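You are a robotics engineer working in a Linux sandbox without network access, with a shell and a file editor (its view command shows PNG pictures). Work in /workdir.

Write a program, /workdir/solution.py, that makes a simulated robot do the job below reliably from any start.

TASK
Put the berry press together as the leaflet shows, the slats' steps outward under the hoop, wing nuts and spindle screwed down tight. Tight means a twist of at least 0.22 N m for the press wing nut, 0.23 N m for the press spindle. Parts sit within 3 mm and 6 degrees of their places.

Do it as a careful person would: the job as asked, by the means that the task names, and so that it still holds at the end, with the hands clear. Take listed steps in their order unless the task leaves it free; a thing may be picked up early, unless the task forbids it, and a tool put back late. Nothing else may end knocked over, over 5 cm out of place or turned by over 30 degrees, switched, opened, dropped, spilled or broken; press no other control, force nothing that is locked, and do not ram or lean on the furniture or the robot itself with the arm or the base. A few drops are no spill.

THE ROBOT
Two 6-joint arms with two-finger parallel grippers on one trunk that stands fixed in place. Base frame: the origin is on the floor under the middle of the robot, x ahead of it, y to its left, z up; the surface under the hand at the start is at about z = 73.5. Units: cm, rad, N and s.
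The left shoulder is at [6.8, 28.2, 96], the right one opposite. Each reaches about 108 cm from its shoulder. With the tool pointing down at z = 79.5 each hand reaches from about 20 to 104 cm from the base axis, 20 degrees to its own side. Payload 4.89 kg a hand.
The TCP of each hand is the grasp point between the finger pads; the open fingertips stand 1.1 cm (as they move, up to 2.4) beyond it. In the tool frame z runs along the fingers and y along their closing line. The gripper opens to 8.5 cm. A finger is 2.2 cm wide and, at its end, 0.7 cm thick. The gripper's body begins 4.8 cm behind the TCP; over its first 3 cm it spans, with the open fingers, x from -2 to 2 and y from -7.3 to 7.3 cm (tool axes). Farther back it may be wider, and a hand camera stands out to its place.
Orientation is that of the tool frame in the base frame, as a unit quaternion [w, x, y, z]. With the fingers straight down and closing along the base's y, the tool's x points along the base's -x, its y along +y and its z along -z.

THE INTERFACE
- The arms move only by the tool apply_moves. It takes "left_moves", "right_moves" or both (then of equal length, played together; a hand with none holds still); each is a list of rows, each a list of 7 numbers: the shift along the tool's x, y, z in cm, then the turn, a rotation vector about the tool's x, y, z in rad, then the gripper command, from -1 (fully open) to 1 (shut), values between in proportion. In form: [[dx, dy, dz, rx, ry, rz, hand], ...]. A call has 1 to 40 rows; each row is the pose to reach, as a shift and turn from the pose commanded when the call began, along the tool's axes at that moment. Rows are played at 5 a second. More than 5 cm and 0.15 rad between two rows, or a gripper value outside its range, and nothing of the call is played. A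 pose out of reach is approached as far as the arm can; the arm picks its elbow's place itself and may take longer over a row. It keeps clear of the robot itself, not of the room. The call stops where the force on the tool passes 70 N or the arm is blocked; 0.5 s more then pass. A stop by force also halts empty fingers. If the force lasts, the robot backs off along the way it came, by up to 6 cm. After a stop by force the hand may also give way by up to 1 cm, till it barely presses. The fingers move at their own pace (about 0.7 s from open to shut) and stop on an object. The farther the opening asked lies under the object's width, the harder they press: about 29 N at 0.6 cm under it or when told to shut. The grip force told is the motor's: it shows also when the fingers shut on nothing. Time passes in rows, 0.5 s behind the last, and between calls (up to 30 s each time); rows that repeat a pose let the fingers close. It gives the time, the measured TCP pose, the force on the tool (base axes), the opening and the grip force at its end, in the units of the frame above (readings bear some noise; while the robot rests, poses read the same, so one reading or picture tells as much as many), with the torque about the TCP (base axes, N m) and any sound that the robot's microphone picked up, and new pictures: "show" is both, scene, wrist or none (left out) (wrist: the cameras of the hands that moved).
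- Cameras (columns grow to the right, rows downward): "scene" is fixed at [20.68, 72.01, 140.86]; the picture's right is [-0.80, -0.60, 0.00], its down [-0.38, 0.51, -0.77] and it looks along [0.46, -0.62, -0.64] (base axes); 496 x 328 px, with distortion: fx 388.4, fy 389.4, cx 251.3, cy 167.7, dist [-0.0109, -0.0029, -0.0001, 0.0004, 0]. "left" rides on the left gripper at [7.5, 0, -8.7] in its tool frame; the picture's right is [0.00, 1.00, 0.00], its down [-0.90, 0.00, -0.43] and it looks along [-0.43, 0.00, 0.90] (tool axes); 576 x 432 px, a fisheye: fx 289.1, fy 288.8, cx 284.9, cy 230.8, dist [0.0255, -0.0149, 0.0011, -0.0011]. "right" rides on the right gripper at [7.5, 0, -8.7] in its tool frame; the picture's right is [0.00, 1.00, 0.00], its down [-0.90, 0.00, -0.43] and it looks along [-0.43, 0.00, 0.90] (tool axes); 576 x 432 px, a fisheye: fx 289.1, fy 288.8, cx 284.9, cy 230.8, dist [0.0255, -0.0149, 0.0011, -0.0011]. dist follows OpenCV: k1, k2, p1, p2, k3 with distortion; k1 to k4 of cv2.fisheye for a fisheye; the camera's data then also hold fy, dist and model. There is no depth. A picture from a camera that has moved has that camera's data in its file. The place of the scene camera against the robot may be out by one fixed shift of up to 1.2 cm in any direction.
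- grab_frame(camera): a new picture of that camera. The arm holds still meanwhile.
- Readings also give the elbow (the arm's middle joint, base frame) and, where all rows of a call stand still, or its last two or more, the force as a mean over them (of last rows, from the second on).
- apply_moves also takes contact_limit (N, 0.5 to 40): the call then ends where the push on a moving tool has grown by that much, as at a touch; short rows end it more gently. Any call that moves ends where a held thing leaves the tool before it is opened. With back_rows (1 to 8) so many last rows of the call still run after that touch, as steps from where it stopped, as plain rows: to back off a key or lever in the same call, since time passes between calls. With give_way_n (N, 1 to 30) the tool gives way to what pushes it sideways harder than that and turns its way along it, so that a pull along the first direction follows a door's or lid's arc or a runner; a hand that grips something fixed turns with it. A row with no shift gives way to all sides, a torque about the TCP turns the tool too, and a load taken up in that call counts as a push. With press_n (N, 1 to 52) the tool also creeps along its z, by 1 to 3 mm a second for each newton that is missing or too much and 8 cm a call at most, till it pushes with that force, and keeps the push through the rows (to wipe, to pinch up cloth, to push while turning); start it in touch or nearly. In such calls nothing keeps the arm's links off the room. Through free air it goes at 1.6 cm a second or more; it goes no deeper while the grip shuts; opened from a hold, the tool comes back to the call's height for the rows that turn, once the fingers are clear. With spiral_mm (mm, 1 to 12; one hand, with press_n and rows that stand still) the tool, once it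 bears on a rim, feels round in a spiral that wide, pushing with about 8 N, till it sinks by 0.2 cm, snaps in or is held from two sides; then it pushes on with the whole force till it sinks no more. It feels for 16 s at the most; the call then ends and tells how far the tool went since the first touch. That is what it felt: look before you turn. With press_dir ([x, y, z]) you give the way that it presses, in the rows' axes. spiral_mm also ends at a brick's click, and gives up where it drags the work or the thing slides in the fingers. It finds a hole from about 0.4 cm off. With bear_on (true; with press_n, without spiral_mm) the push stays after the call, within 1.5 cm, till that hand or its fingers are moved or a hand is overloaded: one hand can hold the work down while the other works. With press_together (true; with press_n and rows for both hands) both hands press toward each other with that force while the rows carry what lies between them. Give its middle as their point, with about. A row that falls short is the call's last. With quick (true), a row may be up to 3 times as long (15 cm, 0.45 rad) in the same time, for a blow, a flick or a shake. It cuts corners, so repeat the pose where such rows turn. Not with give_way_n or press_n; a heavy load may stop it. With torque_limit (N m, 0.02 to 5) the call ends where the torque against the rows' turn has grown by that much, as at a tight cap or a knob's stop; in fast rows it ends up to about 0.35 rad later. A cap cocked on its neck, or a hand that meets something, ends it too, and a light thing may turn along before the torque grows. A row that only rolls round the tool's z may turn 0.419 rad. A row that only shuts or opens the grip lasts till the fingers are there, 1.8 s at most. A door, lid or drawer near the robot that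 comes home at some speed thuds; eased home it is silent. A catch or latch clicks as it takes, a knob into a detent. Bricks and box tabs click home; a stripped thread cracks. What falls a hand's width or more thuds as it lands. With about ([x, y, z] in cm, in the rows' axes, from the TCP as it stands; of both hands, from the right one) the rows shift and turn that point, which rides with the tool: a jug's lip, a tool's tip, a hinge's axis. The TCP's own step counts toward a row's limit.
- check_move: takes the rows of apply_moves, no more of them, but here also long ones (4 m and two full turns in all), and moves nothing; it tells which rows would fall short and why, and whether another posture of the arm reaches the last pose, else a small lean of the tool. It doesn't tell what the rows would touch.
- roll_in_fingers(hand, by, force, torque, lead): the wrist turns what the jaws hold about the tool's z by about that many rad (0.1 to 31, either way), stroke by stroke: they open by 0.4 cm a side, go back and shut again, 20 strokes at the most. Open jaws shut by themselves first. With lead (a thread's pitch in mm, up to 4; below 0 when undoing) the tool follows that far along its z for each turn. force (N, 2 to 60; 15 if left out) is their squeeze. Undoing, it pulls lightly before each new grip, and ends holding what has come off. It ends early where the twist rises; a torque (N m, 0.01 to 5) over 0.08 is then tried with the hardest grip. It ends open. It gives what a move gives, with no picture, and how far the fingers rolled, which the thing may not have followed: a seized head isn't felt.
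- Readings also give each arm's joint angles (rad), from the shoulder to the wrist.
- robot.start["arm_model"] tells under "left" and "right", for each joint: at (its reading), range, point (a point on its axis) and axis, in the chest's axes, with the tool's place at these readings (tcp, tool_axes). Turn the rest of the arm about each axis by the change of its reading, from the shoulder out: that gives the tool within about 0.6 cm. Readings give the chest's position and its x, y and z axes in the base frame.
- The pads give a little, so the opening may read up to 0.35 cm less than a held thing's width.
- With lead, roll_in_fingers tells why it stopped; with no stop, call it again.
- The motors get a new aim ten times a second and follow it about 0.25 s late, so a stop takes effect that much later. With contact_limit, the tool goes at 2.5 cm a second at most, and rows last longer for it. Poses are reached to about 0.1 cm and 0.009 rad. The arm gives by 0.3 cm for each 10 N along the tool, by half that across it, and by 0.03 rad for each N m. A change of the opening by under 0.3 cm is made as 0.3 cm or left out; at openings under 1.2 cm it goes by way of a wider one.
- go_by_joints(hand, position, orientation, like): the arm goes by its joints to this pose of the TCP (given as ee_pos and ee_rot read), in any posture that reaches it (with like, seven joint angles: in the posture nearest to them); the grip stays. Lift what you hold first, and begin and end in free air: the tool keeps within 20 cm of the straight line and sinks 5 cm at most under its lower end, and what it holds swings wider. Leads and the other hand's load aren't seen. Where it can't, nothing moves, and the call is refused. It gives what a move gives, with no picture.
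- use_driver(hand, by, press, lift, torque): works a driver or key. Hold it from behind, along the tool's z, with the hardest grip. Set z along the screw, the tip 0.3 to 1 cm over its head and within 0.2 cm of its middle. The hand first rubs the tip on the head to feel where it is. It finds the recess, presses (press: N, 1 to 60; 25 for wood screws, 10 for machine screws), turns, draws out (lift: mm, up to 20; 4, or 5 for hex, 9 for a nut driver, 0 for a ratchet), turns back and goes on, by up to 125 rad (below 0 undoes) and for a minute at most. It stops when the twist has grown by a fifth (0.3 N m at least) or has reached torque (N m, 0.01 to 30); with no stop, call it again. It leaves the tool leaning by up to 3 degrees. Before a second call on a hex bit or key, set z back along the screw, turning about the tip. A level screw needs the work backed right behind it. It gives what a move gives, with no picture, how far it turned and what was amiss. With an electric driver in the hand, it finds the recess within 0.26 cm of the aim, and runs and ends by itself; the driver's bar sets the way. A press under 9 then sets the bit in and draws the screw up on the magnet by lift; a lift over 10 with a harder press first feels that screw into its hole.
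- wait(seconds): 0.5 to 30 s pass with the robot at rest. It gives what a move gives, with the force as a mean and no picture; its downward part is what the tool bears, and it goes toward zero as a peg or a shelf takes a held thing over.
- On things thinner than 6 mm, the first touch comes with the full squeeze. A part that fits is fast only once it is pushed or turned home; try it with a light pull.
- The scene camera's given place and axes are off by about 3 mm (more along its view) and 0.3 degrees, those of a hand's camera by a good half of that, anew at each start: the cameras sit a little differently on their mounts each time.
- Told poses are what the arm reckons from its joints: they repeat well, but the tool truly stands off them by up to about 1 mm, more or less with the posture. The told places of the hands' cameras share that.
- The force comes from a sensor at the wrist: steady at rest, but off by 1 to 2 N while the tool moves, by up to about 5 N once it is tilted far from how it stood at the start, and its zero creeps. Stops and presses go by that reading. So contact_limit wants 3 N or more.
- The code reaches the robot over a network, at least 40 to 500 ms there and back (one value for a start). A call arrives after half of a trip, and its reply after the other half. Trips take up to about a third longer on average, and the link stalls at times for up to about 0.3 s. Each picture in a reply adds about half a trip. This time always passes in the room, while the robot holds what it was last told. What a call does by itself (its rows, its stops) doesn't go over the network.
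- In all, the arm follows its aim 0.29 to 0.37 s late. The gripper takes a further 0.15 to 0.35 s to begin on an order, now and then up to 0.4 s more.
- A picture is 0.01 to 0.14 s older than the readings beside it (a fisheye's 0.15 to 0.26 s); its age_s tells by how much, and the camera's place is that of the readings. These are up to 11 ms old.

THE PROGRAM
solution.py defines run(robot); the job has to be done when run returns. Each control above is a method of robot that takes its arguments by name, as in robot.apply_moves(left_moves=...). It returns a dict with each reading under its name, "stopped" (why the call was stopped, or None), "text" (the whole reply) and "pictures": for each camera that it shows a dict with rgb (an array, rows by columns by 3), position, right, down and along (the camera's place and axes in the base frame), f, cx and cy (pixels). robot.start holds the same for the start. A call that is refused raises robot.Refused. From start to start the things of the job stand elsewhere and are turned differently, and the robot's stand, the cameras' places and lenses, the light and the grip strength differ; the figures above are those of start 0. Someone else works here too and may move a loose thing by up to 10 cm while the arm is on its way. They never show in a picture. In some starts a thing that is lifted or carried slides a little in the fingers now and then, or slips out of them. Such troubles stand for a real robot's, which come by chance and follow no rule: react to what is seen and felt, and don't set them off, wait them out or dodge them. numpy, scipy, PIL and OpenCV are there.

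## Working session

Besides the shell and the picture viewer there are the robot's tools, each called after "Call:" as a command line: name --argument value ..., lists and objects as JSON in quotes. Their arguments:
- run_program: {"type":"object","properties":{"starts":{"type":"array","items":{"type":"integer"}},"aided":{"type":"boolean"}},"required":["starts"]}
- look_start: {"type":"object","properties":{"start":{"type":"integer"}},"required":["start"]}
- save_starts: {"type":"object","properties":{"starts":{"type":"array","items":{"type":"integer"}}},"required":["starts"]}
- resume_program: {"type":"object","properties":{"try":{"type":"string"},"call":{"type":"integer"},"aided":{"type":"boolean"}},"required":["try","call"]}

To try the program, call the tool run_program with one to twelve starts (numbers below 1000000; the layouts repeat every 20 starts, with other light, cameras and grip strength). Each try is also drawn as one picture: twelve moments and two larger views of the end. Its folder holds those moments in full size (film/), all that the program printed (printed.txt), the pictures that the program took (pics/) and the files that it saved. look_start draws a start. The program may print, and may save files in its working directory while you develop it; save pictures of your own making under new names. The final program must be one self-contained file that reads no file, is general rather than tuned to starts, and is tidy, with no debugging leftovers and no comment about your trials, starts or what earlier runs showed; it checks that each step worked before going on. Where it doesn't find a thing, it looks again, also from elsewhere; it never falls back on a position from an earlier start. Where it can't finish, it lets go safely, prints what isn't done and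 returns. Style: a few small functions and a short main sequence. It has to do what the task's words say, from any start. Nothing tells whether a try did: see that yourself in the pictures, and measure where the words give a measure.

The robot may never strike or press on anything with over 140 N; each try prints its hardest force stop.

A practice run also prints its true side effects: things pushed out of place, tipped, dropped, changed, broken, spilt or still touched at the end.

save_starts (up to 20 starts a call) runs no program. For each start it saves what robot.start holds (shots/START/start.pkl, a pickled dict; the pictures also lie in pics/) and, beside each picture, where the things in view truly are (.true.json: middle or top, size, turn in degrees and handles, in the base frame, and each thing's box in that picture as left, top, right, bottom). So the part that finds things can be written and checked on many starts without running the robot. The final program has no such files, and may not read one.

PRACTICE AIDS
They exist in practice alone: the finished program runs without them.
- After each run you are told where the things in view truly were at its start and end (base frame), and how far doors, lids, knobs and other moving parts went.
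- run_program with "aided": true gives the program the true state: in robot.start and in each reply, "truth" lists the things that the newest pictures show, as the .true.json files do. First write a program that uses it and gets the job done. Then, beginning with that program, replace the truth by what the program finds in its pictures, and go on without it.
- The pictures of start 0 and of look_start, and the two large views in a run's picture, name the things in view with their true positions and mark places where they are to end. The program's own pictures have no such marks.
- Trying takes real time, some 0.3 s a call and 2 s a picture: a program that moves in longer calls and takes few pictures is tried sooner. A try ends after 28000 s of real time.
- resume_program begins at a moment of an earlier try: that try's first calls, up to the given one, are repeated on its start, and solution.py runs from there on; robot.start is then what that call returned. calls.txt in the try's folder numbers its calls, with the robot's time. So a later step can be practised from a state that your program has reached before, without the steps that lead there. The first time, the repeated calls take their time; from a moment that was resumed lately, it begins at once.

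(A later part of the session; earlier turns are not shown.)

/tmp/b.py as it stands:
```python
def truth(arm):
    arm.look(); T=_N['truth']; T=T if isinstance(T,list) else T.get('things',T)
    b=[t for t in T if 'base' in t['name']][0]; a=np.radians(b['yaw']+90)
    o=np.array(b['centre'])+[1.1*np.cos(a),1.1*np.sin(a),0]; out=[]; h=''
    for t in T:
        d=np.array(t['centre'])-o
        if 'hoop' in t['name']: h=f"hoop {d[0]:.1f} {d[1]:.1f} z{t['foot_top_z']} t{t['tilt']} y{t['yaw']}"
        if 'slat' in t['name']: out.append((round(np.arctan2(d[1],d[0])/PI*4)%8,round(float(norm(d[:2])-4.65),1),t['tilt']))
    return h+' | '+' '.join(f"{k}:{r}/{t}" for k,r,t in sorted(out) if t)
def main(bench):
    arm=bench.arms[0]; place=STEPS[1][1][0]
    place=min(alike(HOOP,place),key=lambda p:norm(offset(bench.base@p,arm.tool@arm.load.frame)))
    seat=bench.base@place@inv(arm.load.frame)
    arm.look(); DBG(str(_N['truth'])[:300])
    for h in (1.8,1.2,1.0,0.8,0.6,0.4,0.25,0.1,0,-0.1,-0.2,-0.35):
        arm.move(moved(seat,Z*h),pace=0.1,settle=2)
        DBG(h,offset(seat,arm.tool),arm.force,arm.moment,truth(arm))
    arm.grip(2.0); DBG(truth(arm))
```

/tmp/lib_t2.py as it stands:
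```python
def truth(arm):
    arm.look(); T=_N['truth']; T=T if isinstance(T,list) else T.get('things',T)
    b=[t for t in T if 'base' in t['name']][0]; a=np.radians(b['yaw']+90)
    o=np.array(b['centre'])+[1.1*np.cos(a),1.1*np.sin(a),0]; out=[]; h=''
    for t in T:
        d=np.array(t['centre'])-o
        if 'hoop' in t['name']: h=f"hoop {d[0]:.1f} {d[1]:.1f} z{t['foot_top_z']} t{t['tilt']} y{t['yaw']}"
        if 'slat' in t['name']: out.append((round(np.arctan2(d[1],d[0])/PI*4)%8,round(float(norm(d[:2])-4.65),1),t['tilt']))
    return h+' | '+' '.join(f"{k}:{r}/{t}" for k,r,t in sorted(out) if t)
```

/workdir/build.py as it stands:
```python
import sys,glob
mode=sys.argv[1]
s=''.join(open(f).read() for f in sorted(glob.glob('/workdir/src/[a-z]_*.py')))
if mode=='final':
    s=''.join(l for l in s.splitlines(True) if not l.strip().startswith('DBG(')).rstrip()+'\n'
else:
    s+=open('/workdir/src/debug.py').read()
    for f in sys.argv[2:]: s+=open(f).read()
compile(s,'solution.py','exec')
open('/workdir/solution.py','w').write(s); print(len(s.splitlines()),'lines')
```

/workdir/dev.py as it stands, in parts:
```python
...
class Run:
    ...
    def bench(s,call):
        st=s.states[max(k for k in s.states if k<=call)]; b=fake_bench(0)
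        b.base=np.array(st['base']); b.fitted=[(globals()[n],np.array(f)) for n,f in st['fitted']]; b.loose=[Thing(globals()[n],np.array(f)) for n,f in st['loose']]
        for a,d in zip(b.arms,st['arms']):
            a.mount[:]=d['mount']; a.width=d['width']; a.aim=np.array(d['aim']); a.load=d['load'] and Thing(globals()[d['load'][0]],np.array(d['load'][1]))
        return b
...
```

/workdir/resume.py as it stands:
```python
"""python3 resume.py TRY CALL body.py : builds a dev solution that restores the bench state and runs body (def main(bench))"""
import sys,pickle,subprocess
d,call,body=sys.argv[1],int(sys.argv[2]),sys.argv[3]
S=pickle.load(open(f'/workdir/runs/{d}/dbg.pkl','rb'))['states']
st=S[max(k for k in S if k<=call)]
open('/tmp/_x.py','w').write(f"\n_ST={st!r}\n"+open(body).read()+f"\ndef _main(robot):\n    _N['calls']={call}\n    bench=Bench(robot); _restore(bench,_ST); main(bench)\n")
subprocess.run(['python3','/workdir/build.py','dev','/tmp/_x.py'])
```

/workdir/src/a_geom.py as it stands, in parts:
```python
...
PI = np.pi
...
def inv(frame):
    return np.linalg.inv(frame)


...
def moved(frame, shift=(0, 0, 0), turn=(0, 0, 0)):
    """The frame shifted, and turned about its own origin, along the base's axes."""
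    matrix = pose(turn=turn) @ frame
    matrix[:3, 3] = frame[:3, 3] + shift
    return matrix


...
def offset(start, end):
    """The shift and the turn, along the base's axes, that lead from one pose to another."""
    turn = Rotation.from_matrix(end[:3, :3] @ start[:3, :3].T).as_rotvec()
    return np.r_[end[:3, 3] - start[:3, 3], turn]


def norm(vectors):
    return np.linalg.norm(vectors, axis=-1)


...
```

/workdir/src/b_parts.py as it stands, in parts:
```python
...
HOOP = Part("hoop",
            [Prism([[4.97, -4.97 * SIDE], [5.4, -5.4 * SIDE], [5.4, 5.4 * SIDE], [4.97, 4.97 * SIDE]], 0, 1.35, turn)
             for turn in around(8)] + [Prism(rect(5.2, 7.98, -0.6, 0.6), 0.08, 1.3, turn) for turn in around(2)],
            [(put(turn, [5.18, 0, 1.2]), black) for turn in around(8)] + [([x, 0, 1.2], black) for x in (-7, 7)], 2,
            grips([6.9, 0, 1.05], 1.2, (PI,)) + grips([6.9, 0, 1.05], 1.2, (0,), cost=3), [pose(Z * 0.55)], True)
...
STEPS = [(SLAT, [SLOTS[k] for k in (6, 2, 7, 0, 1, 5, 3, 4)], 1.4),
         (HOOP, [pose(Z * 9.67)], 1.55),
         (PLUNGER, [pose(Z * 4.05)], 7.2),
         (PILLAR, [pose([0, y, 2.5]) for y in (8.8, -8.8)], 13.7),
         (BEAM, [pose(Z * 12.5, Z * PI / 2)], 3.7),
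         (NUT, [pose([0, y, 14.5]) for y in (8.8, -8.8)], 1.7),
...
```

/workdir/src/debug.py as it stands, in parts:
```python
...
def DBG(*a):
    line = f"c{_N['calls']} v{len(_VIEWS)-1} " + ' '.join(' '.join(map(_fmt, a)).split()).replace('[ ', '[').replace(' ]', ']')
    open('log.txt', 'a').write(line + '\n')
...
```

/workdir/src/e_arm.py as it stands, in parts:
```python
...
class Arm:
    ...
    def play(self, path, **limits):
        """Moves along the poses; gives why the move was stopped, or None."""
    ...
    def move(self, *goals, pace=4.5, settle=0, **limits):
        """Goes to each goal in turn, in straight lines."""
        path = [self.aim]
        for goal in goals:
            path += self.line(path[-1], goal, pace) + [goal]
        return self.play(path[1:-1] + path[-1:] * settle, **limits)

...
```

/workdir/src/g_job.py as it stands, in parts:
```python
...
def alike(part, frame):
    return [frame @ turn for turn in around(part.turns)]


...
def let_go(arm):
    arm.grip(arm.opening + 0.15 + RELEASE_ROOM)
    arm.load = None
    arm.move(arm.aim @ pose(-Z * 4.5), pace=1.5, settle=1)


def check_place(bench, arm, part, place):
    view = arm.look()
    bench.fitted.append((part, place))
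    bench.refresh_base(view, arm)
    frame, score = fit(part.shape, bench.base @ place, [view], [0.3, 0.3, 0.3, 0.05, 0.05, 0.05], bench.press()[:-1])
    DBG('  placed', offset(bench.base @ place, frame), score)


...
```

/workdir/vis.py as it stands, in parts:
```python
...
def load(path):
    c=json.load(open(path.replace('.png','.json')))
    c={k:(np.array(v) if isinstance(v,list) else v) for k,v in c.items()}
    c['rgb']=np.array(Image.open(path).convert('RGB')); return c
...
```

```bash
cd /workdir
cat /tmp/lib_t2.py > /tmp/b.py; cat >> /tmp/b.py <<'E'
def main(bench):
    arm=bench.arms[0]; place=STEPS[1][1][0]
    place=min(alike(HOOP,place),key=lambda p:norm(offset(bench.base@p,arm.tool@arm.load.frame)))
    seat0=bench.base@place@inv(arm.load.frame)
    for err in ([0,0,0],[0.1,0,0],[0,0.12,0],[-0.15,-0.1,0],[0,0,0]):
        seat=moved(seat0,err)
        arm.move(moved(seat,Z*2),pace=0.4); DBG('up',truth(arm))
        for h0,h1 in ((1.3,0.85),(0.85,0.4)):
            st=arm.play([moved(seat,[0.2*np.cos(k*PI/4),0.2*np.sin(k*PI/4),h]) for k,h in enumerate(np.linspace(h0,h1,24))]+[moved(seat,Z*h1)]*3,contact_limit=4)
            DBG(err,h1,bool(st),offset(seat,arm.tool),arm.force,arm.moment,truth(arm))
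    arm.move(moved(seat,Z*0.25)); DBG(truth(arm))
    let_go(arm); DBG(truth(arm)); check_place(bench,arm,HOOP,place)
E
python3 resume.py 021_start1 173 /tmp/b.py
```

```text
1081 lines
```

Call:
resume_program --try "021_start1" --call 173 --aided true

```text
start 1: the program ran to its end; ended at 445 s after 36 calls; force stops 0; side effects: none; picture: runs/023_start1/film.png
truly, at the start (base frame, cm): berry press base middle [66.4, 6.5, 82.5], turned -90.0 degrees; basket slat middle [67.5, 46.0, 78.6], turned 180.0 degrees; basket slat middle [67.5, 39.2, 78.6], turned 180.0 degrees; basket slat middle [67.5, 32.4, 78.6], turned 180.0 degrees; basket slat middle [67.5, 25.6, 78.6], turned 180.0 degrees; basket slat middle [75.0, 46.0, 78.6], turned 180.0 degrees; basket slat middle [75.0, 39.2, 78.6], turned 180.0 degrees; basket slat middle [75.0, 32.4, 78.6], turned 180.0 degrees; basket slat middle [75.0, 25.6, 78.6], turned 180.0 degrees; basket hoop middle [58.6, 35.7, 75.6], turned -14.0 degrees; pressing plunger middle [75.5, -11.5, 77.5], turned -16.0 degrees; press pillar middle [74.5, -25.5, 79.4], turned -90.0 degrees; press pillar middle [74.5, -32.5, 79.4], turned -90.0 degrees; press beam middle [49.1, -19.9, 76.5], turned 72.0 degrees; press wing nut middle [66.4, -12.8, 75.4], turned 32.0 degrees; press wing nut middle [56.8, -17.5, 75.4], turned 95.0 degrees
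truly, at the end (base frame, cm): berry press base middle [66.4, 6.5, 82.5], turned -90.0 degrees; basket slat middle [67.5, 11.2, 81.2], turned 90.0 degrees; basket slat middle [71.8, 6.4, 81.3], turned 0.0 degrees; basket slat middle [64.2, 3.2, 81.2], turned -135.0 degrees; basket slat middle [62.9, 6.5, 81.2], turned 180.0 degrees; basket slat middle [67.4, 2.1, 81.3], turned -90.0 degrees; basket slat middle [70.4, 3.4, 81.3], turned -45.0 degrees; basket slat middle [70.6, 9.6, 81.3], turned 45.0 degrees; basket slat middle [64.2, 9.7, 81.2], turned 135.0 degrees; basket hoop middle [66.6, 7.0, 84.6], turned -90.0 degrees; pressing plunger middle [75.5, -11.5, 77.5], turned -16.0 degrees; press pillar middle [74.5, -25.5, 79.4], turned -90.0 degrees; press pillar middle [74.5, -32.5, 79.4], turned -90.0 degrees; press beam middle [49.1, -19.9, 76.5], turned 72.0 degrees; press wing nut middle [66.4, -12.8, 75.4], turned 32.0 degrees; press wing nut middle [56.8, -17.5, 75.4], turned 95.0 degrees
```

```bash
cd /workdir; cat runs/023_start1/log.txt | cut -c1-260
```

```text
c175 v0 up hoop 0.1 0.0 z[85.7, 87.4] t1 y-90.0 |
c177 v1 [0, 0, 0] 0.85 False [0. -0.05 0.86]d[0. 0.2 -0.2] [-0.3 0.1 0.7] [-0.16 -0.13 0.04] hoop 0.0 0.0 z[84.6, 86.3] t1 y-90.0 |
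c179 v2 [0, 0, 0] 0.40 True [-0.08 0.01 0.86]d[0.2 0.1 -0.3] [1.5 1.5 1.2] [-0.01 -0.16 -0.01] hoop 0.0 0.1 z[84.6, 86.3] t1 y-90.0 |
c181 v3 up hoop 0.0 -0.1 z[85.6, 87.2] t1 y-90.0 | 6:0.1/1
c183 v4 [0.1, 0, 0] 0.85 True [-0.2 -0.06 0.9]d[-0.1 0.1 0.1] [0.2 0.2 0.4] [-0.03 -0.06 0.] hoop -0.1 -0.1 z[84.6, 86.2] t1 y-90.0 | 1:-0.1/1
c185 v5 [0.1, 0, 0] 0.40 True [-0.11 0.05 0.87]d[-0.1 0.2 0.6] [-0.5 -1.8 1.7] [-0.1 -0.07 0.06] hoop 0.0 0.0 z[84.6, 86.3] t1 y-89.0 | 1:-0.1/1
c187 v6 up hoop 0.0 0.3 z[85.6, 87.0] t0 y-90.0 |
c189 v7 [0, 0.12, 0] 0.85 True [0.09 0.08 0.88]d[-0.1 -0. -0.7] [-0.4 0.4 1.1] [-0.13 -0.15 -0.01] hoop 0.1 0.3 z[84.6, 86.2] t1 y-91.0 | 5:-0.1/2 6:-0.2/3 7:-0.1/1
c191 v8 [0, 0.12, 0] 0.40 True [0.15 -0.08 0.72]d[0.1 0.2 -0.1] [-0.6 0. 0.1] [-0.12 -0.03 0.01] hoop 0.2 0.1 z[84.4, 86.2] t1 y-90.0 | 5:-0.1/1 6:0.1/1
c193 v9 up hoop 0.1 0.0 z[85.6, 87.2] t0 y-90.0 |
c195 v10 [-0.15, -0.1, 0] 0.85 False [0.15 0.05 0.83]d[0. -0.6 0.] [-0.8 0.4 -0.4] [-0.2 -0.15 0.] hoop 0.1 0.0 z[84.5, 86.1] t1 y-90.0 |
c197 v11 [-0.15, -0.1, 0] 0.40 True [0.12 0.02 0.76]d[0.4 -0.5 -0.2] [-1.2 2.1 0.7] [0.02 -0.1 -0.12] hoop 0.0 0.0 z[84.5, 86.0] t0 y-90.0 |
c199 v12 up hoop 0.0 -0.2 z[85.6, 87.2] t1 y-90.0 | 6:0.2/1
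c201 v13 [0, 0, 0] 0.85 True [-0.04 -0.04 0.99]d[-0.4 -0.1 0.3] [0.2 -0.6 0.4] [-0.19 -0.14 0.03] hoop 0.0 -0.1 z[84.7, 86.2] t0 y-89.0 |
c203 v14 [0, 0, 0] 0.40 True [0.02 0.1 0.85]d[-0.2 0.5 0.4] [-1. 1.3 -0.9] [0. -0.02 -0.03] hoop 0.0 0.0 z[84.6, 86.2] t1 y-89.0 | 7:0.0/1
c205 v15 hoop 0.0 0.0 z[84.2, 86.2] t2 y-90.0 |
c208 v16 hoop -0.9 0.5 z[82.8, 86.5] t7 y-90.0 | 0:-0.3/7 1:-0.3/4 6:-0.2/4 7:-0.4/8
c209 v17 base [-0.01 -0.05 0.]d[-0. -0. -0.] 0.64
c209 v17 placed [0.06 -0.04 -0.23]d[-0.7 0.9 -0.1] 0.31
c209 v17 END real 114.36 cpu 0.46
```

```bash
cd /workdir && ls && wc -l src/* && cat src/a_geom.py src/b_parts.py
```

```text
build.py
dev.py
ed.py
pics
resume.py
runs
shots
solution.py
src
start0
truths.py
vis.py
  175 src/a_geom.py
  106 src/b_parts.py
  130 src/c_vision.py
   94 src/d_find.py
   57 src/debug.py
  104 src/e_arm.py
  137 src/f_bench.py
  251 src/g_job.py
   30 src/lib0.py
 1084 total
"""Puts the berry press together in the leaflet's order.

Every part has a small solid model. Its edges are fitted to the hand cameras' pictures to find
the part, to measure how it sits in the fingers, and to check it in its place.
Units are cm, rad and N; a pose is a 4 x 4 matrix in the robot's base frame.
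"""
import cv2
import numpy as np
from scipy.spatial.transform import Rotation

PI = np.pi
X, Y, Z = np.eye(3)


class Trouble(Exception):
    """A step did not work."""


# ---------------------------------------------------------------- poses

def pose(shift=(0, 0, 0), turn=(0, 0, 0)):
    matrix = np.eye(4)
    matrix[:3, :3] = Rotation.from_rotvec(np.array(turn, float)).as_matrix()
    matrix[:3, 3] = shift
    return matrix


def inv(frame):
    return np.linalg.inv(frame)


def put(frame, points):
    return np.asarray(points, float) @ frame[:3, :3].T + frame[:3, 3]


def moved(frame, shift=(0, 0, 0), turn=(0, 0, 0)):
    """The frame shifted, and turned about its own origin, along the base's axes."""
    matrix = pose(turn=turn) @ frame
    matrix[:3, 3] = frame[:3, 3] + shift
    return matrix


def at_height(frame, z):
    return moved(frame, Z * (z - frame[2, 3]))


def offset(start, end):
    """The shift and the turn, along the base's axes, that lead from one pose to another."""
    turn = Rotation.from_matrix(end[:3, :3] @ start[:3, :3].T).as_rotvec()
    return np.r_[end[:3, 3] - start[:3, 3], turn]


def norm(vectors):
    return np.linalg.norm(vectors, axis=-1)


def unit(vectors):
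    return vectors / (norm(vectors)[..., None] + 1e-12)


def wrap(angle, period=2 * PI):
    return (angle + period / 2) % period - period / 2


def yaw_of(frame):
    return np.arctan2(frame[1, 0], frame[0, 0])


def lean_of(frame):
    return np.arccos(np.clip(frame[2, 2], -1, 1))


# ---------------------------------------------------------------- solid models

def ring(radius, corners=24):
    """A regular polygon whose sides lie at this distance from its middle."""
    angles = (np.arange(corners) + 0.5) * 2 * PI / corners
    return np.c_[np.cos(angles), np.sin(angles)] * radius / np.cos(PI / corners)


def rect(x0, x1, y0, y1):
    return np.array([[x0, y0], [x1, y0], [x1, y1], [x0, y1]], float)


class Prism:
    """A convex outline (anticlockwise) drawn out from z0 to z1; without z1, the mouth of a hole.

    Each edge sample holds its place, its direction (as long as its weight) and the normals of the
    two faces beside it.
    """

    def __init__(self, outline, z0, z1=None, frame=np.eye(4), gap=0.3):
        outline = np.asarray(outline, float)
        low = np.c_[outline, np.full(len(outline), z0)]
        high = low if z1 is None else low + Z * (z1 - z0)
        sides = unit(np.cross(np.roll(low, -1, 0) - low, Z))
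        edges = []
        for i, side in enumerate(sides):
            j = (i + 1) % len(sides)
            edges.append((high[i], high[j], Z, Z if z1 is None else side, True))
            if z1 is not None:
                edges.append((low[i], low[j], -Z, side, True))
                edges.append((low[i], high[i], sides[i - 1], side, len(sides) <= 12))
        samples, sharp = [], []
        for a, b, first, second, is_sharp in edges:
            count = max(1, int(round(norm(b - a) / gap)))
            piece = (b - a) / count
            samples += [[a + piece * (k + 0.5), piece / gap, first, second] for k in range(count)]
            sharp += [is_sharp] * count
        self.samples = np.array(samples) @ frame[:3, :3].T
        self.samples[:, 0] += frame[:3, 3]
        self.sharp = np.array(sharp)
        normals = np.vstack([sides, -Z, Z]) @ frame[:3, :3].T
        anchors = put(frame, np.vstack([low, low[0], high[0]]))
        self.planes = None if z1 is None else (normals, np.sum(normals * anchors, 1))


class Shape:
    """A body made of prisms."""

    def __init__(self, *prisms):
        self.samples = np.vstack([p.samples for p in prisms])
        self.sharp = np.concatenate([p.sharp for p in prisms])
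        self.solids = [p.planes for p in prisms if p.planes]
        self.points = self.samples[:, 0]
        self.heart = (self.points.min(0) + self.points.max(0)) / 2

    def hides(self, frame, eye, points):
        """Which points the body covers, seen from the eye."""
        eye, points = put(inv(frame), eye), put(inv(frame), points)
        hidden = np.zeros(len(points), bool)
        for normals, levels in self.solids:
            rate = (eye - points) @ normals.T + 1e-9
            reach = (levels - 0.02 - points @ normals.T) / rate
            hidden |= np.where(rate < 0, reach, 0).max(1, initial=0) < np.where(rate > 0, reach, 1).min(1, initial=1)
        return hidden

    def distance(self, frame, points):
        """About how far each point lies outside the body."""
        points = put(inv(frame), points)
        return np.min([(points @ normals.T - levels).max(1) for normals, levels in self.solids], 0)

    def edges(self, frame, eye):
        """Places and directions of the edge samples that face the eye."""
        sight = put(inv(frame), eye) - self.samples[:, 0]
        first, second = (np.sum(sight * self.samples[:, k], 1) > 0 for k in (2, 3))
        chosen = self.samples[(first ^ second) | (first & self.sharp)]
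        points = put(frame, chosen[:, 0])
        free = ~self.hides(frame, eye, points)
        return points[free], chosen[free, 1] @ frame[:3, :3].T


def gap_to(bodies, points):
    """The least distance from the points to any of the bodies, which are (shape, pose) pairs."""
    return min((shape.distance(frame, points).min() for shape, frame in bodies), default=99.0)


def tip_reach(opening):
    """How far the fingertips stand beyond the TCP."""
    return np.interp(opening, [0, 1.2, 2.8, 4, 5, 6, 7, 8.5], [2.42, 2.45, 2.4, 2.3, 2.15, 1.95, 1.68, 1.13])


def hand_shape(opening):
    """The gripper with its camera, in the tool frame."""
    w, tip = opening / 2, tip_reach(opening)
    sideways = pose(turn=unit(np.ones(3)) * 2 * PI / 3)
    link = [[0.4, -9], [7.3, -9], [w + 3.4, tip - 4.6], [w + 1.4, tip - 3.8], [w - 0.1, tip - 3.8]]
    prisms = [Prism(rect(-2.1, 2.1, -3, 3), -9, -4.5, gap=1), Prism(rect(-6, 9.5, -3, 3), -16, -9.4, gap=1)]
    for side in (sideways, pose(turn=Z * PI) @ sideways):
        prisms += [Prism(rect(w, w + 0.7, tip - 3.9, tip), -1.1, 1.1, side),
                   Prism(rect(w, w + 1.35, tip - 3.9, tip - 0.6), -0.8, 0.8, side),
                   Prism(link, -1.9, 1.9, side, gap=0.5)]
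    return Shape(*prisms)


# ---------------------------------------------------------------- the kit

def red(rgb):
    return np.clip(((rgb[..., 0] - rgb[..., 1]) - 1.6 * (rgb[..., 1] - rgb[..., 2])) / (rgb[..., 0] + 15) * 6, 0, 1)


def yellow(rgb):
    return np.clip((rgb[..., 1] - rgb[..., 2]) / (rgb[..., 1] + 15) * 6 + np.maximum(rgb[..., 0] - 200, 0) / 40, 0, 1)


def black(rgb):
    return np.clip((95 - rgb.max(-1)) / 45, 0, 1)


def grips(point, width, headings, pitches=(0,), cost=0.0):
    """Ways to hold a part: the tool's pose in the part's frame, the part's width there, a cost.
    The point lies 0.9 cm behind the fingertips; the tool's x and the camera lie toward the heading."""
    return [(pose(point, Z * heading) @ pose(turn=Y * pitch) @ pose(turn=X * PI) @ pose(Z * (0.9 - tip_reach(width))),
             width, cost + 4 * abs(pitch)) for heading in headings for pitch in pitches]


def collar_grips(heading, pitch):
    """Grips on the spindle's collar, slanting over its handle, with the camera on either side."""
    [(tool, width, cost)] = grips([0, 0, 5.03], 2.5, [heading], [pitch])
    return [(tool @ pose([0.35, 0, -0.2]) @ turn, width, cost) for turn in around(2)]


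def around(count):
    return [pose(turn=Z * k * 2 * PI / count) for k in range(count)]


class Part:
    """A kind of part. Its frame has its origin at its foot, with z up when it is in its place.

    spots are points on it with their colours; turns tells in how many turns about z it looks alike;
    holds are the grips for fitting it, spare_holds those that only serve to stand it up; rests are
    the ways it can lie on the mat; a loose one may lie aslant; lead is the pitch of its thread.
    """

    def __init__(self, name, prisms, spots, turns, holds=(), rests=(np.eye(4),), loose=False, spare_holds=(), lead=0):
        self.name, self.shape, self.spots, self.turns = name, Shape(*prisms), spots, turns
        self.holds, self.spare_holds, self.rests, self.lead = holds, spare_holds, rests, lead
        self.slack = [1, 1, 0.6, 0.15, 0.15, 0.3] if loose else [1, 1, 0.03, 0.005, 0.005, 0.3]


def base_prisms():
    floor = Prism(ring(5.78, 8), 2.7, 4.05)
    floor.planes = Prism(ring(5.78, 8), 2.5, 3.88).planes
    slots = [Prism(rect(4.05, 5.23, -1.455, 1.455), 3.9, frame=turn) for turn in around(8)]
    rods = [Prism(ring(0.37, 16), 2.5, 16.15, turn @ pose(Y * 8.8)) for turn in around(2)]
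    return [Prism(rect(-7.76, 7.76, -11.42, 11.42), 0, 2.5, gap=0.6), floor, *slots, *rods,
            Prism(rect(-10, -6.8, -1.1, 1.1), 2.5, 3.2, gap=0.6)]


UPRIGHT = pose(turn=X * PI / 2)
SIDE = np.tan(PI / 8)

BASE = Part("base", base_prisms(), [([x, y, 4], red) for x in (-2.5, 0, 2.5) for y in (-2.5, 0, 2.5)], 2)
SLAT = Part("slat",
            [Prism(rect(-0.55, 0.55, 0, 6.97), -1.4, 1.4, UPRIGHT, 0.15),
             Prism([[-0.55, 6.9], [0.25, 6.9], [0.25, 7.9], [-0.07, 8.5], [-0.55, 8.5]], -1.4, 1.4, UPRIGHT, 0.15)],
            [([-0.3, y, z], yellow) for y in (-1, 0, 1) for z in (8.4, 4)], 1,
            grips([0, 0, 6.6], 1.1, (PI / 2, -PI / 2), (0, 0.3))
            + grips([-0.1, 0, 6.9], 2.8, (0, PI), (0, 0.3, 0.8, -0.8), 0.7))
HOOP = Part("hoop",
            [Prism([[4.97, -4.97 * SIDE], [5.4, -5.4 * SIDE], [5.4, 5.4 * SIDE], [4.97, 4.97 * SIDE]], 0, 1.35, turn)
             for turn in around(8)] + [Prism(rect(5.2, 7.98, -0.6, 0.6), 0.08, 1.3, turn) for turn in around(2)],
            [(put(turn, [5.18, 0, 1.2]), black) for turn in around(8)] + [([x, 0, 1.2], black) for x in (-7, 7)], 2,
            grips([6.9, 0, 1.05], 1.2, (PI,)) + grips([6.9, 0, 1.05], 1.2, (0,), cost=3), [pose(Z * 0.55)], True)
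PLUNGER = Part("plunger", [Prism(ring(3.8, 48), 0, 1.05), Prism(ring(1.05), 1, 6.15)],
               [([0, 0, 6], red), ([0, 0, 3], red)], 12, grips([0, 0, 5.0], 2.1, (0,), (0, 0.3)))
PILLAR = Part("pillar", [Prism(ring(1.07), 0, 10), Prism(ring(0.42, 16), 10)],
              [([0, 0, z], red) for z in (1, 3, 5, 7)], 12, grips([0, 0, 8.2], 2.15, (0,), (0, 0.3, 0.8, -0.8)))
BEAM = Part("beam",
            [Prism(rect(-11, 11, -1.7, 1.7), 0, 1.97, gap=0.5), Prism(ring(1.47), 1.9, 2.8), Prism(ring(0.745), 2.8),
             *[Prism(ring(0.465, 16), 1.97, frame=turn @ pose(X * 8.8)) for turn in around(2)]],
            [([x, 0, 2], yellow) for x in (-6, -3, 3, 6)] + [([x, 0, 2], black) for x in (-8.8, 0, 8.8)], 2,
            grips([0, 0, 1.1], 3.4, (0,)) + grips([0, 0, 1.4], 3.4, (0,), (0.35,)), [pose(Z * 0.7)], True)
NUT = Part("wing nut",
           [Prism(ring(0.88), 0, 1.08), Prism(ring(0.39, 16), 1.08),
            *[Prism([[0.8, 0.35], [1.85, 0.8], [2.08, 1.4], [1.88, 2.1], [1.3, 2.1], [0.75, 1.05]], -0.23, 0.23,
                    turn @ UPRIGHT, 0.15) for turn in around(2)]],
           [([0, 0, 1], black)] + [([x, y, 1], yellow) for x, y in ((0, 0.65), (0, -0.65), (1.4, 0), (-1.4, 0))], 2,
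           grips([0, 0, 1.25], 1.8, (0,)), lead=0.125)
SPINDLE = Part("spindle",
               [Prism(ring(0.5), 0, 2.8), Prism(ring(0.67), 2.78, 4.85), Prism(ring(1.25), 4.76, 5.3),
                Prism(ring(0.8), 5.2, 8.2), Prism(ring(0.53), -3.42, 3.42, pose(Z * 7.4, Y * PI / 2))],
               [([x, 0, 7.4], red) for x in (-2.8, -1.5, 0, 1.5, 2.8)] + [([0, 0, z], red) for z in (5, 6)], 2,
               grips([0, 0, 7.3], 1.6, (0,)),
               [pose(Z * z, X * (PI / 2 + rise)) @ pose(-Z * 7.4) for z, rise in ((0.7, -0.05), (0.6, 0.17), (0.1, 0.45))], True,
               [hold for heading in (PI / 2, -PI / 2) for roll in (0, 0.25, -0.25) for pitch in (0.9, 1.15, 1.4)
                for hold in collar_grips(heading + roll, pitch)], lead=0.3)
CUP = Part("spindle's cup", [Prism(ring(1.02, 4), 0, 2.5), Prism(ring(0.61, 4), 2.5, gap=0.15)],
           [([0, 0, 2.5], black)], 4)

# The leaflet's steps: the part, its places on the base, and how far it is let down into them.
SLOTS = [turn @ pose([4.64, 0, 2.7]) for turn in around(8)]
STEPS = [(SLAT, [SLOTS[k] for k in (6, 2, 7, 0, 1, 5, 3, 4)], 1.4),
         (HOOP, [pose(Z * 9.67)], 1.55),
         (PLUNGER, [pose(Z * 4.05)], 7.2),
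         (PILLAR, [pose([0, y, 2.5]) for y in (8.8, -8.8)], 13.7),
         (BEAM, [pose(Z * 12.5, Z * PI / 2)], 3.7),
         (NUT, [pose([0, y, 14.5]) for y in (8.8, -8.8)], 1.7),
         (SPINDLE, [pose(Z * 10.54)], 4.76)]
```

```bash
cd /workdir && cat src/e_arm.py src/f_bench.py
```

```text
# ---------------------------------------------------------------- the arms

OPEN = 8.5
DOWN = pose(turn=Y * PI)
FULL_STRETCH, FULL_ROLL = 80.8, 2.95


class Arm:
    """One arm with its gripper and camera. aim is the pose last commanded, tool the one measured."""

    def __init__(self, robot, side):
        self.robot, self.side = robot, side
        model = robot.start["arm_model"][side]
        points = np.array(model["point"])
        self.shoulder = points[0] + robot.start["chest position"]
        self.sidestep = (model["tcp"] - points[0]) @ model["axis"][1]
        self.mount, self.width, self.load = np.zeros(6), OPEN, None
        self.read(robot.start)
        self.aim = self.tool

    def read(self, reply):
        w, *xyz = reply[f"{self.side}_ee_rot"]
        self.tool = pose(reply[f"{self.side}_ee_pos"], Rotation.from_quat([*xyz, w]).as_rotvec())
        self.opening = reply[f"{self.side}_opening"]
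        self.force = np.array(reply[f"{self.side}_contact_force"])
        self.moment = np.array(reply[f"{self.side}_moment"])

    def posture(self, position, axis):
        """The axis of the wrist's middle joint, and how far the arm is stretched."""
        wrist = position - 24.2 * axis - self.shoulder
        heading = np.arctan2(wrist[1], wrist[0]) - np.arcsin(np.clip(self.sidestep / norm(wrist[:2]), -1, 1))
        across = np.array([-np.sin(heading), np.cos(heading), 0])
        ahead = unit(np.cross(axis, across))
        return ahead, norm(wrist - 10 * ahead - self.sidestep * across)

    def strain(self, tool):
        """0 for an easy pose, rising toward the arm's limits, infinite beyond them."""
        stretch = self.posture(tool[:3, 3], tool[:3, 2])[1]
        sideways = abs(np.cross(Z, unit((tool[:3, 3] - self.shoulder) * [1, 1, 0])) @ tool[:3, 2])
        roll = abs(self.roll(tool))
        if stretch > FULL_STRETCH or stretch < 22 or roll > FULL_ROLL or sideways > 0.8:
            return np.inf
        return max(0, stretch - 78.5) * 0.5 + max(0, roll - 2.4) * 2 + 0.05 * roll

    def roll(self, tool):
        """The last joint's angle at this pose."""
        ahead = self.posture(tool[:3, 3], tool[:3, 2])[0]
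        return np.arctan2(-tool[:3, 1] @ ahead, -tool[:3, 0] @ ahead)

    def rolled(self, position, axis, roll):
        """The tool's pose with this place and direction, and the last joint at this angle."""
        ahead, tool = self.posture(position, axis)[0], pose(position)
        tool[:3, :3] = np.array([-ahead, np.cross(ahead, axis), axis]).T
        return tool @ pose(turn=-Z * roll)

    def line(self, start, end, pace=4.5):
        """Poses along a straight line, near enough for rows; the last joint stays within its range."""
        a, b = (np.r_[tool[:3, 3], tool[:3, 2], self.roll(tool)] for tool in (start, end))
        count = 1
        while True:
            path = [self.rolled(v[:3], unit(v[3:6]), v[6]) for v in np.linspace(a, b, count + 1)]
            steps = np.array([offset(*pair) for pair in zip(path, path[1:])])
            excess = max(norm(steps[:, :3]).max() / pace, norm(steps[:, 3:]).max() / 0.145)
            if excess <= 1:
                return path[1:]
            count = int(count * excess) + 1

    def play(self, path, **limits):
        """Moves along the poses; gives why the move was stopped, or None."""
        for first in range(0, len(path), 40):
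            piece, hand = path[first:first + 40], 1 - 2 * self.width / OPEN
            rows = [[*map(float, offset(np.eye(4), inv(self.aim) @ tool)), float(hand)] for tool in piece]
            reply = self.robot.apply_moves(**{f"{self.side}_moves": rows}, **limits)
            self.read(reply)
            lag = offset(self.tool, piece[-1])
            arrived = not reply["stopped"] and "press_n" not in limits and norm(lag[:3]) < 0.6
            self.aim = piece[-1] if arrived else self.tool
            if reply["stopped"]:
                return reply["stopped"]
        return None

    def move(self, *goals, pace=4.5, settle=0, **limits):
        """Goes to each goal in turn, in straight lines."""
        path = [self.aim]
        for goal in goals:
            path += self.line(path[-1], goal, pace) + [goal]
        return self.play(path[1:-1] + path[-1:] * settle, **limits)

    def twist(self, point, angle, sink=0.0, pace=0.4, **limits):
        """Turns the hand clockwise about the upright line through the point."""
        pivot = pose(point)
        return self.play([pivot @ pose(-Z * sink * share, -Z * angle * share) @ inv(pivot) @ self.aim
                          for share in np.linspace(0, 1, int(abs(angle) / pace) + 2)[1:]], **limits)

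    def grip(self, width):
        if abs(width - self.width) > 0.05:
            self.width = float(np.clip(width, 0, OPEN))
            self.play([self.aim] * 3)

    def look(self):
        picture = self.robot.grab_frame(camera=self.side)["pictures"][self.side]
        return View(picture, self.tool, self.opening, self.mount)


# ---------------------------------------------------------------- the bench

SURE = 0.47
WRIST = Shape(Prism(ring(4, 12), -26, -8, gap=1), Prism(rect(5.5, 11, -2.5, 2.5), -12.5, -7.8, gap=0.7),
              Prism(rect(-6, -3, -2.5, 2.5), -12.7, -7.6, gap=0.7))
FINGERTIPS = np.c_[rect(-1.1, 1.1, -5, 5), np.full(4, 2.45)]
LEAFLET_ZONE = Shape(Prism([[12, -1], [40, -1], [40, 30], [24, 30]], -28, 24, UPRIGHT, 3))


class Thing:
    """A part with its pose: on the bench, or in the tool frame while it is held."""

    def __init__(self, part, frame):
        self.part, self.frame = part, frame


class Bench:
    """Both arms and all that is known: the base's pose, the parts fitted on it, the loose things."""

    def __init__(self, robot):
        self.robot, self.arms = robot, [Arm(robot, "left"), Arm(robot, "right")]
        self.base, self.fitted, self.loose = None, [], []

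    def press(self):
        return [(BASE.shape, self.base)] + [(part.shape, self.base @ place) for part, place in self.fitted]

    def bodies(self, but=None):
        return self.press() + [(thing.part.shape, thing.frame) for thing in self.loose if thing is not but]

    def raised(self, tool, load=None):
        """The pose, lifted if need be till the hand and its load pass over everything."""
        ceiling = max(put(frame, shape.points)[:, 2].max() for shape, frame in self.press()) + 1.2
        points = [FINGERTIPS, WRIST.points] + ([put(load.frame, load.part.shape.points)] if load else [])
        return moved(tool, Z * max(0, ceiling - put(tool, np.vstack(points))[:, 2].min()))

    def clearance(self, tool, opening, bodies):
        """The least gap between the hand and the bodies, here and on the way down to here."""
        gaps, near = [9.0], bodies + [(LEAFLET_ZONE, self.base)]
        near = [body for body in near if body[0].distance(body[1], put(tool, [[0, 0, -6]]))[0] < 16]
        for shape in (hand_shape(opening), WRIST) if near else ():
            others = np.vstack([put(frame, other.points[::2]) for other, frame in near])
            gaps.append(gap_to(near, put(tool, shape.points[::3])))
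            gaps += [shape.distance(moved(tool, Z * rise), others).min() for rise in (0, 3, 6)]
        return min(gaps)

    def pose_cost(self, arm, tool, opening, load, bodies):
        """How awkward it is to bring the hand down to this pose; infinite where it can't be done."""
        cost = max(arm.strain(tool), arm.strain(self.raised(tool, load)))
        wrist = put(tool, -Z * 24.2) - 10 * arm.posture(tool[:3, 3], tool[:3, 2])[0]
        if cost == np.inf or min(wrist[2] - 8, put(tool, WRIST.points)[:, 2].min()) < self.base[2, 3] + 1:
            return np.inf
        gap = self.clearance(tool, opening, bodies)
        return cost + 3 * lean_of(tool @ DOWN) ** 2 + 4 * max(0, 0.8 - gap) + 100 * max(0, 0.1 - gap)

    def travel(self, arm, goal):
        """Takes the hand up, across and down to the goal, with the other arm out of the way."""
        for other in self.arms:
            if other is not arm:
                self.park(other)
        self.cross(arm, goal)

    def park(self, arm):
        rest = pose(arm.shoulder * [1, 1.1, 1] + [40, 0, 10]) @ DOWN
        if norm(offset(arm.aim, rest)) > 1:
            self.cross(arm, rest)

    def cross(self, arm, goal):
        up, over = self.raised(arm.aim, arm.load), self.raised(goal, arm.load)
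        level = [self.raised(tool, arm.load) for tool in arm.line(up, over, 4)]
        stop = arm.play(arm.line(arm.aim, up) + [up] + level + [over] + arm.line(over, goal, 3) + [goal])
        if stop:
            raise Trouble(f"the {arm.side} arm {stop}")
        if norm(offset(arm.aim, arm.tool)[:3]) > 0.15:
            arm.aim = moved(arm.aim, offset(arm.aim, arm.tool)[:3])

    def look_from(self, arm, point, roll=0.0):
        """A view with the open hand over the point, or as near to it as the arm reaches."""
        while arm.posture(point, -Z)[1] > 78:
            point = point + unit((arm.shoulder - point) * [1, 1, 0])
        arm.width = OPEN
        self.travel(arm, arm.rolled(point, -Z, roll))
        return arm.look()

    def nearer_arm(self, point):
        return min(self.arms, key=lambda arm: norm(point - arm.shoulder))

    def find_base(self):
        """Finds the base from where the hands are, else from other places high over the table."""
        middle = np.array([66, 0, 74.4])
        for shift in (None, 0, -12, 12):
            for arm in self.arms if shift is not None else ():
                arm.move(at_height(arm.aim, 110), pose([58 + shift, 0.45 * arm.shoulder[1], 110]) @ DOWN, settle=1)
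            found = detect(BASE, [arm.look() for arm in self.arms], middle, (28, 32))
            DBG('find base', [round(float(s), 2) for _, s in found])
            if found and found[0][1] > 0.42:
                self.base = pose(found[0][0][:3, 3], Z * wrap(yaw_of(found[0][0]), PI))
                return
        raise Trouble("the base was not found")

    def calibrate(self, arm):
        """Measures the camera's mount, and the base with it, from views at four turns of the wrist."""
        for height in (22, 25, 28):
            views = [self.look_from(arm, put(self.base, Z * height), roll) for roll in (-2.3, -0.75, 0.75, 2.3)]
            arm.mount[:] = 0
            frame, score = fit_mount(views, locate(BASE, self.base, views, retries=2)[0])
            DBG('calibrated', arm.side, arm.mount, frame, score)
            if score > 0.5:
                self.base = pose(frame[:3, 3], Z * yaw_of(frame))
                return
        raise Trouble(f"the {arm.side} camera could not be calibrated")

    def survey(self, wanted, attempt=0):
        """Looks over both halves of the mat for the wanted parts, given with their numbers."""
        self.loose = [thing for thing in self.loose if thing.part not in wanted]
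        shift = put(pose(turn=Z * 2.4 * attempt), X * 9 * min(attempt, 1))
        halves = [([self.look_from(arm, put(self.base, shift + [x, side * y, 25])) for x, y in ((-9, 20), (6, 35))],
                   put(self.base, [-6, side * 28, 0])) for arm, side in zip(self.arms, (1, -1))]
        for part in filter(wanted.get, (BEAM, HOOP, PLUNGER, PILLAR, SPINDLE, NUT, SLAT, CUP)):
            count = wanted[part]
            found = [entry for views, middle in halves
                     for entry in detect(part, views, middle, (32, 38), count, self.bodies())]
            DBG('survey', part.name, sorted([round(float(s), 2) for _, s in found])[::-1][:count + 1])
            for frame, score in sorted(found, key=lambda entry: -entry[1]):
                if count and score > SURE and is_apart(part, frame, self.bodies()):
                    self.loose.append(Thing(part, frame))
                    count -= 1

    def refresh_base(self, view, arm):
        """Measures the base anew in a view from close by."""
        held = [(arm.load.part.shape, view.tool @ arm.load.frame)] if arm.load else []
        frame, score = fit(BASE.shape, self.base, [view], [0.5, 0.5, 0.001, 1e-4, 1e-4, 0.05], self.bodies()[1:] + held)
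        DBG('  base', offset(self.base, frame), score)
        if score < 0.35:
            raise Trouble("the base is not where it was")
        self.base = frame
```

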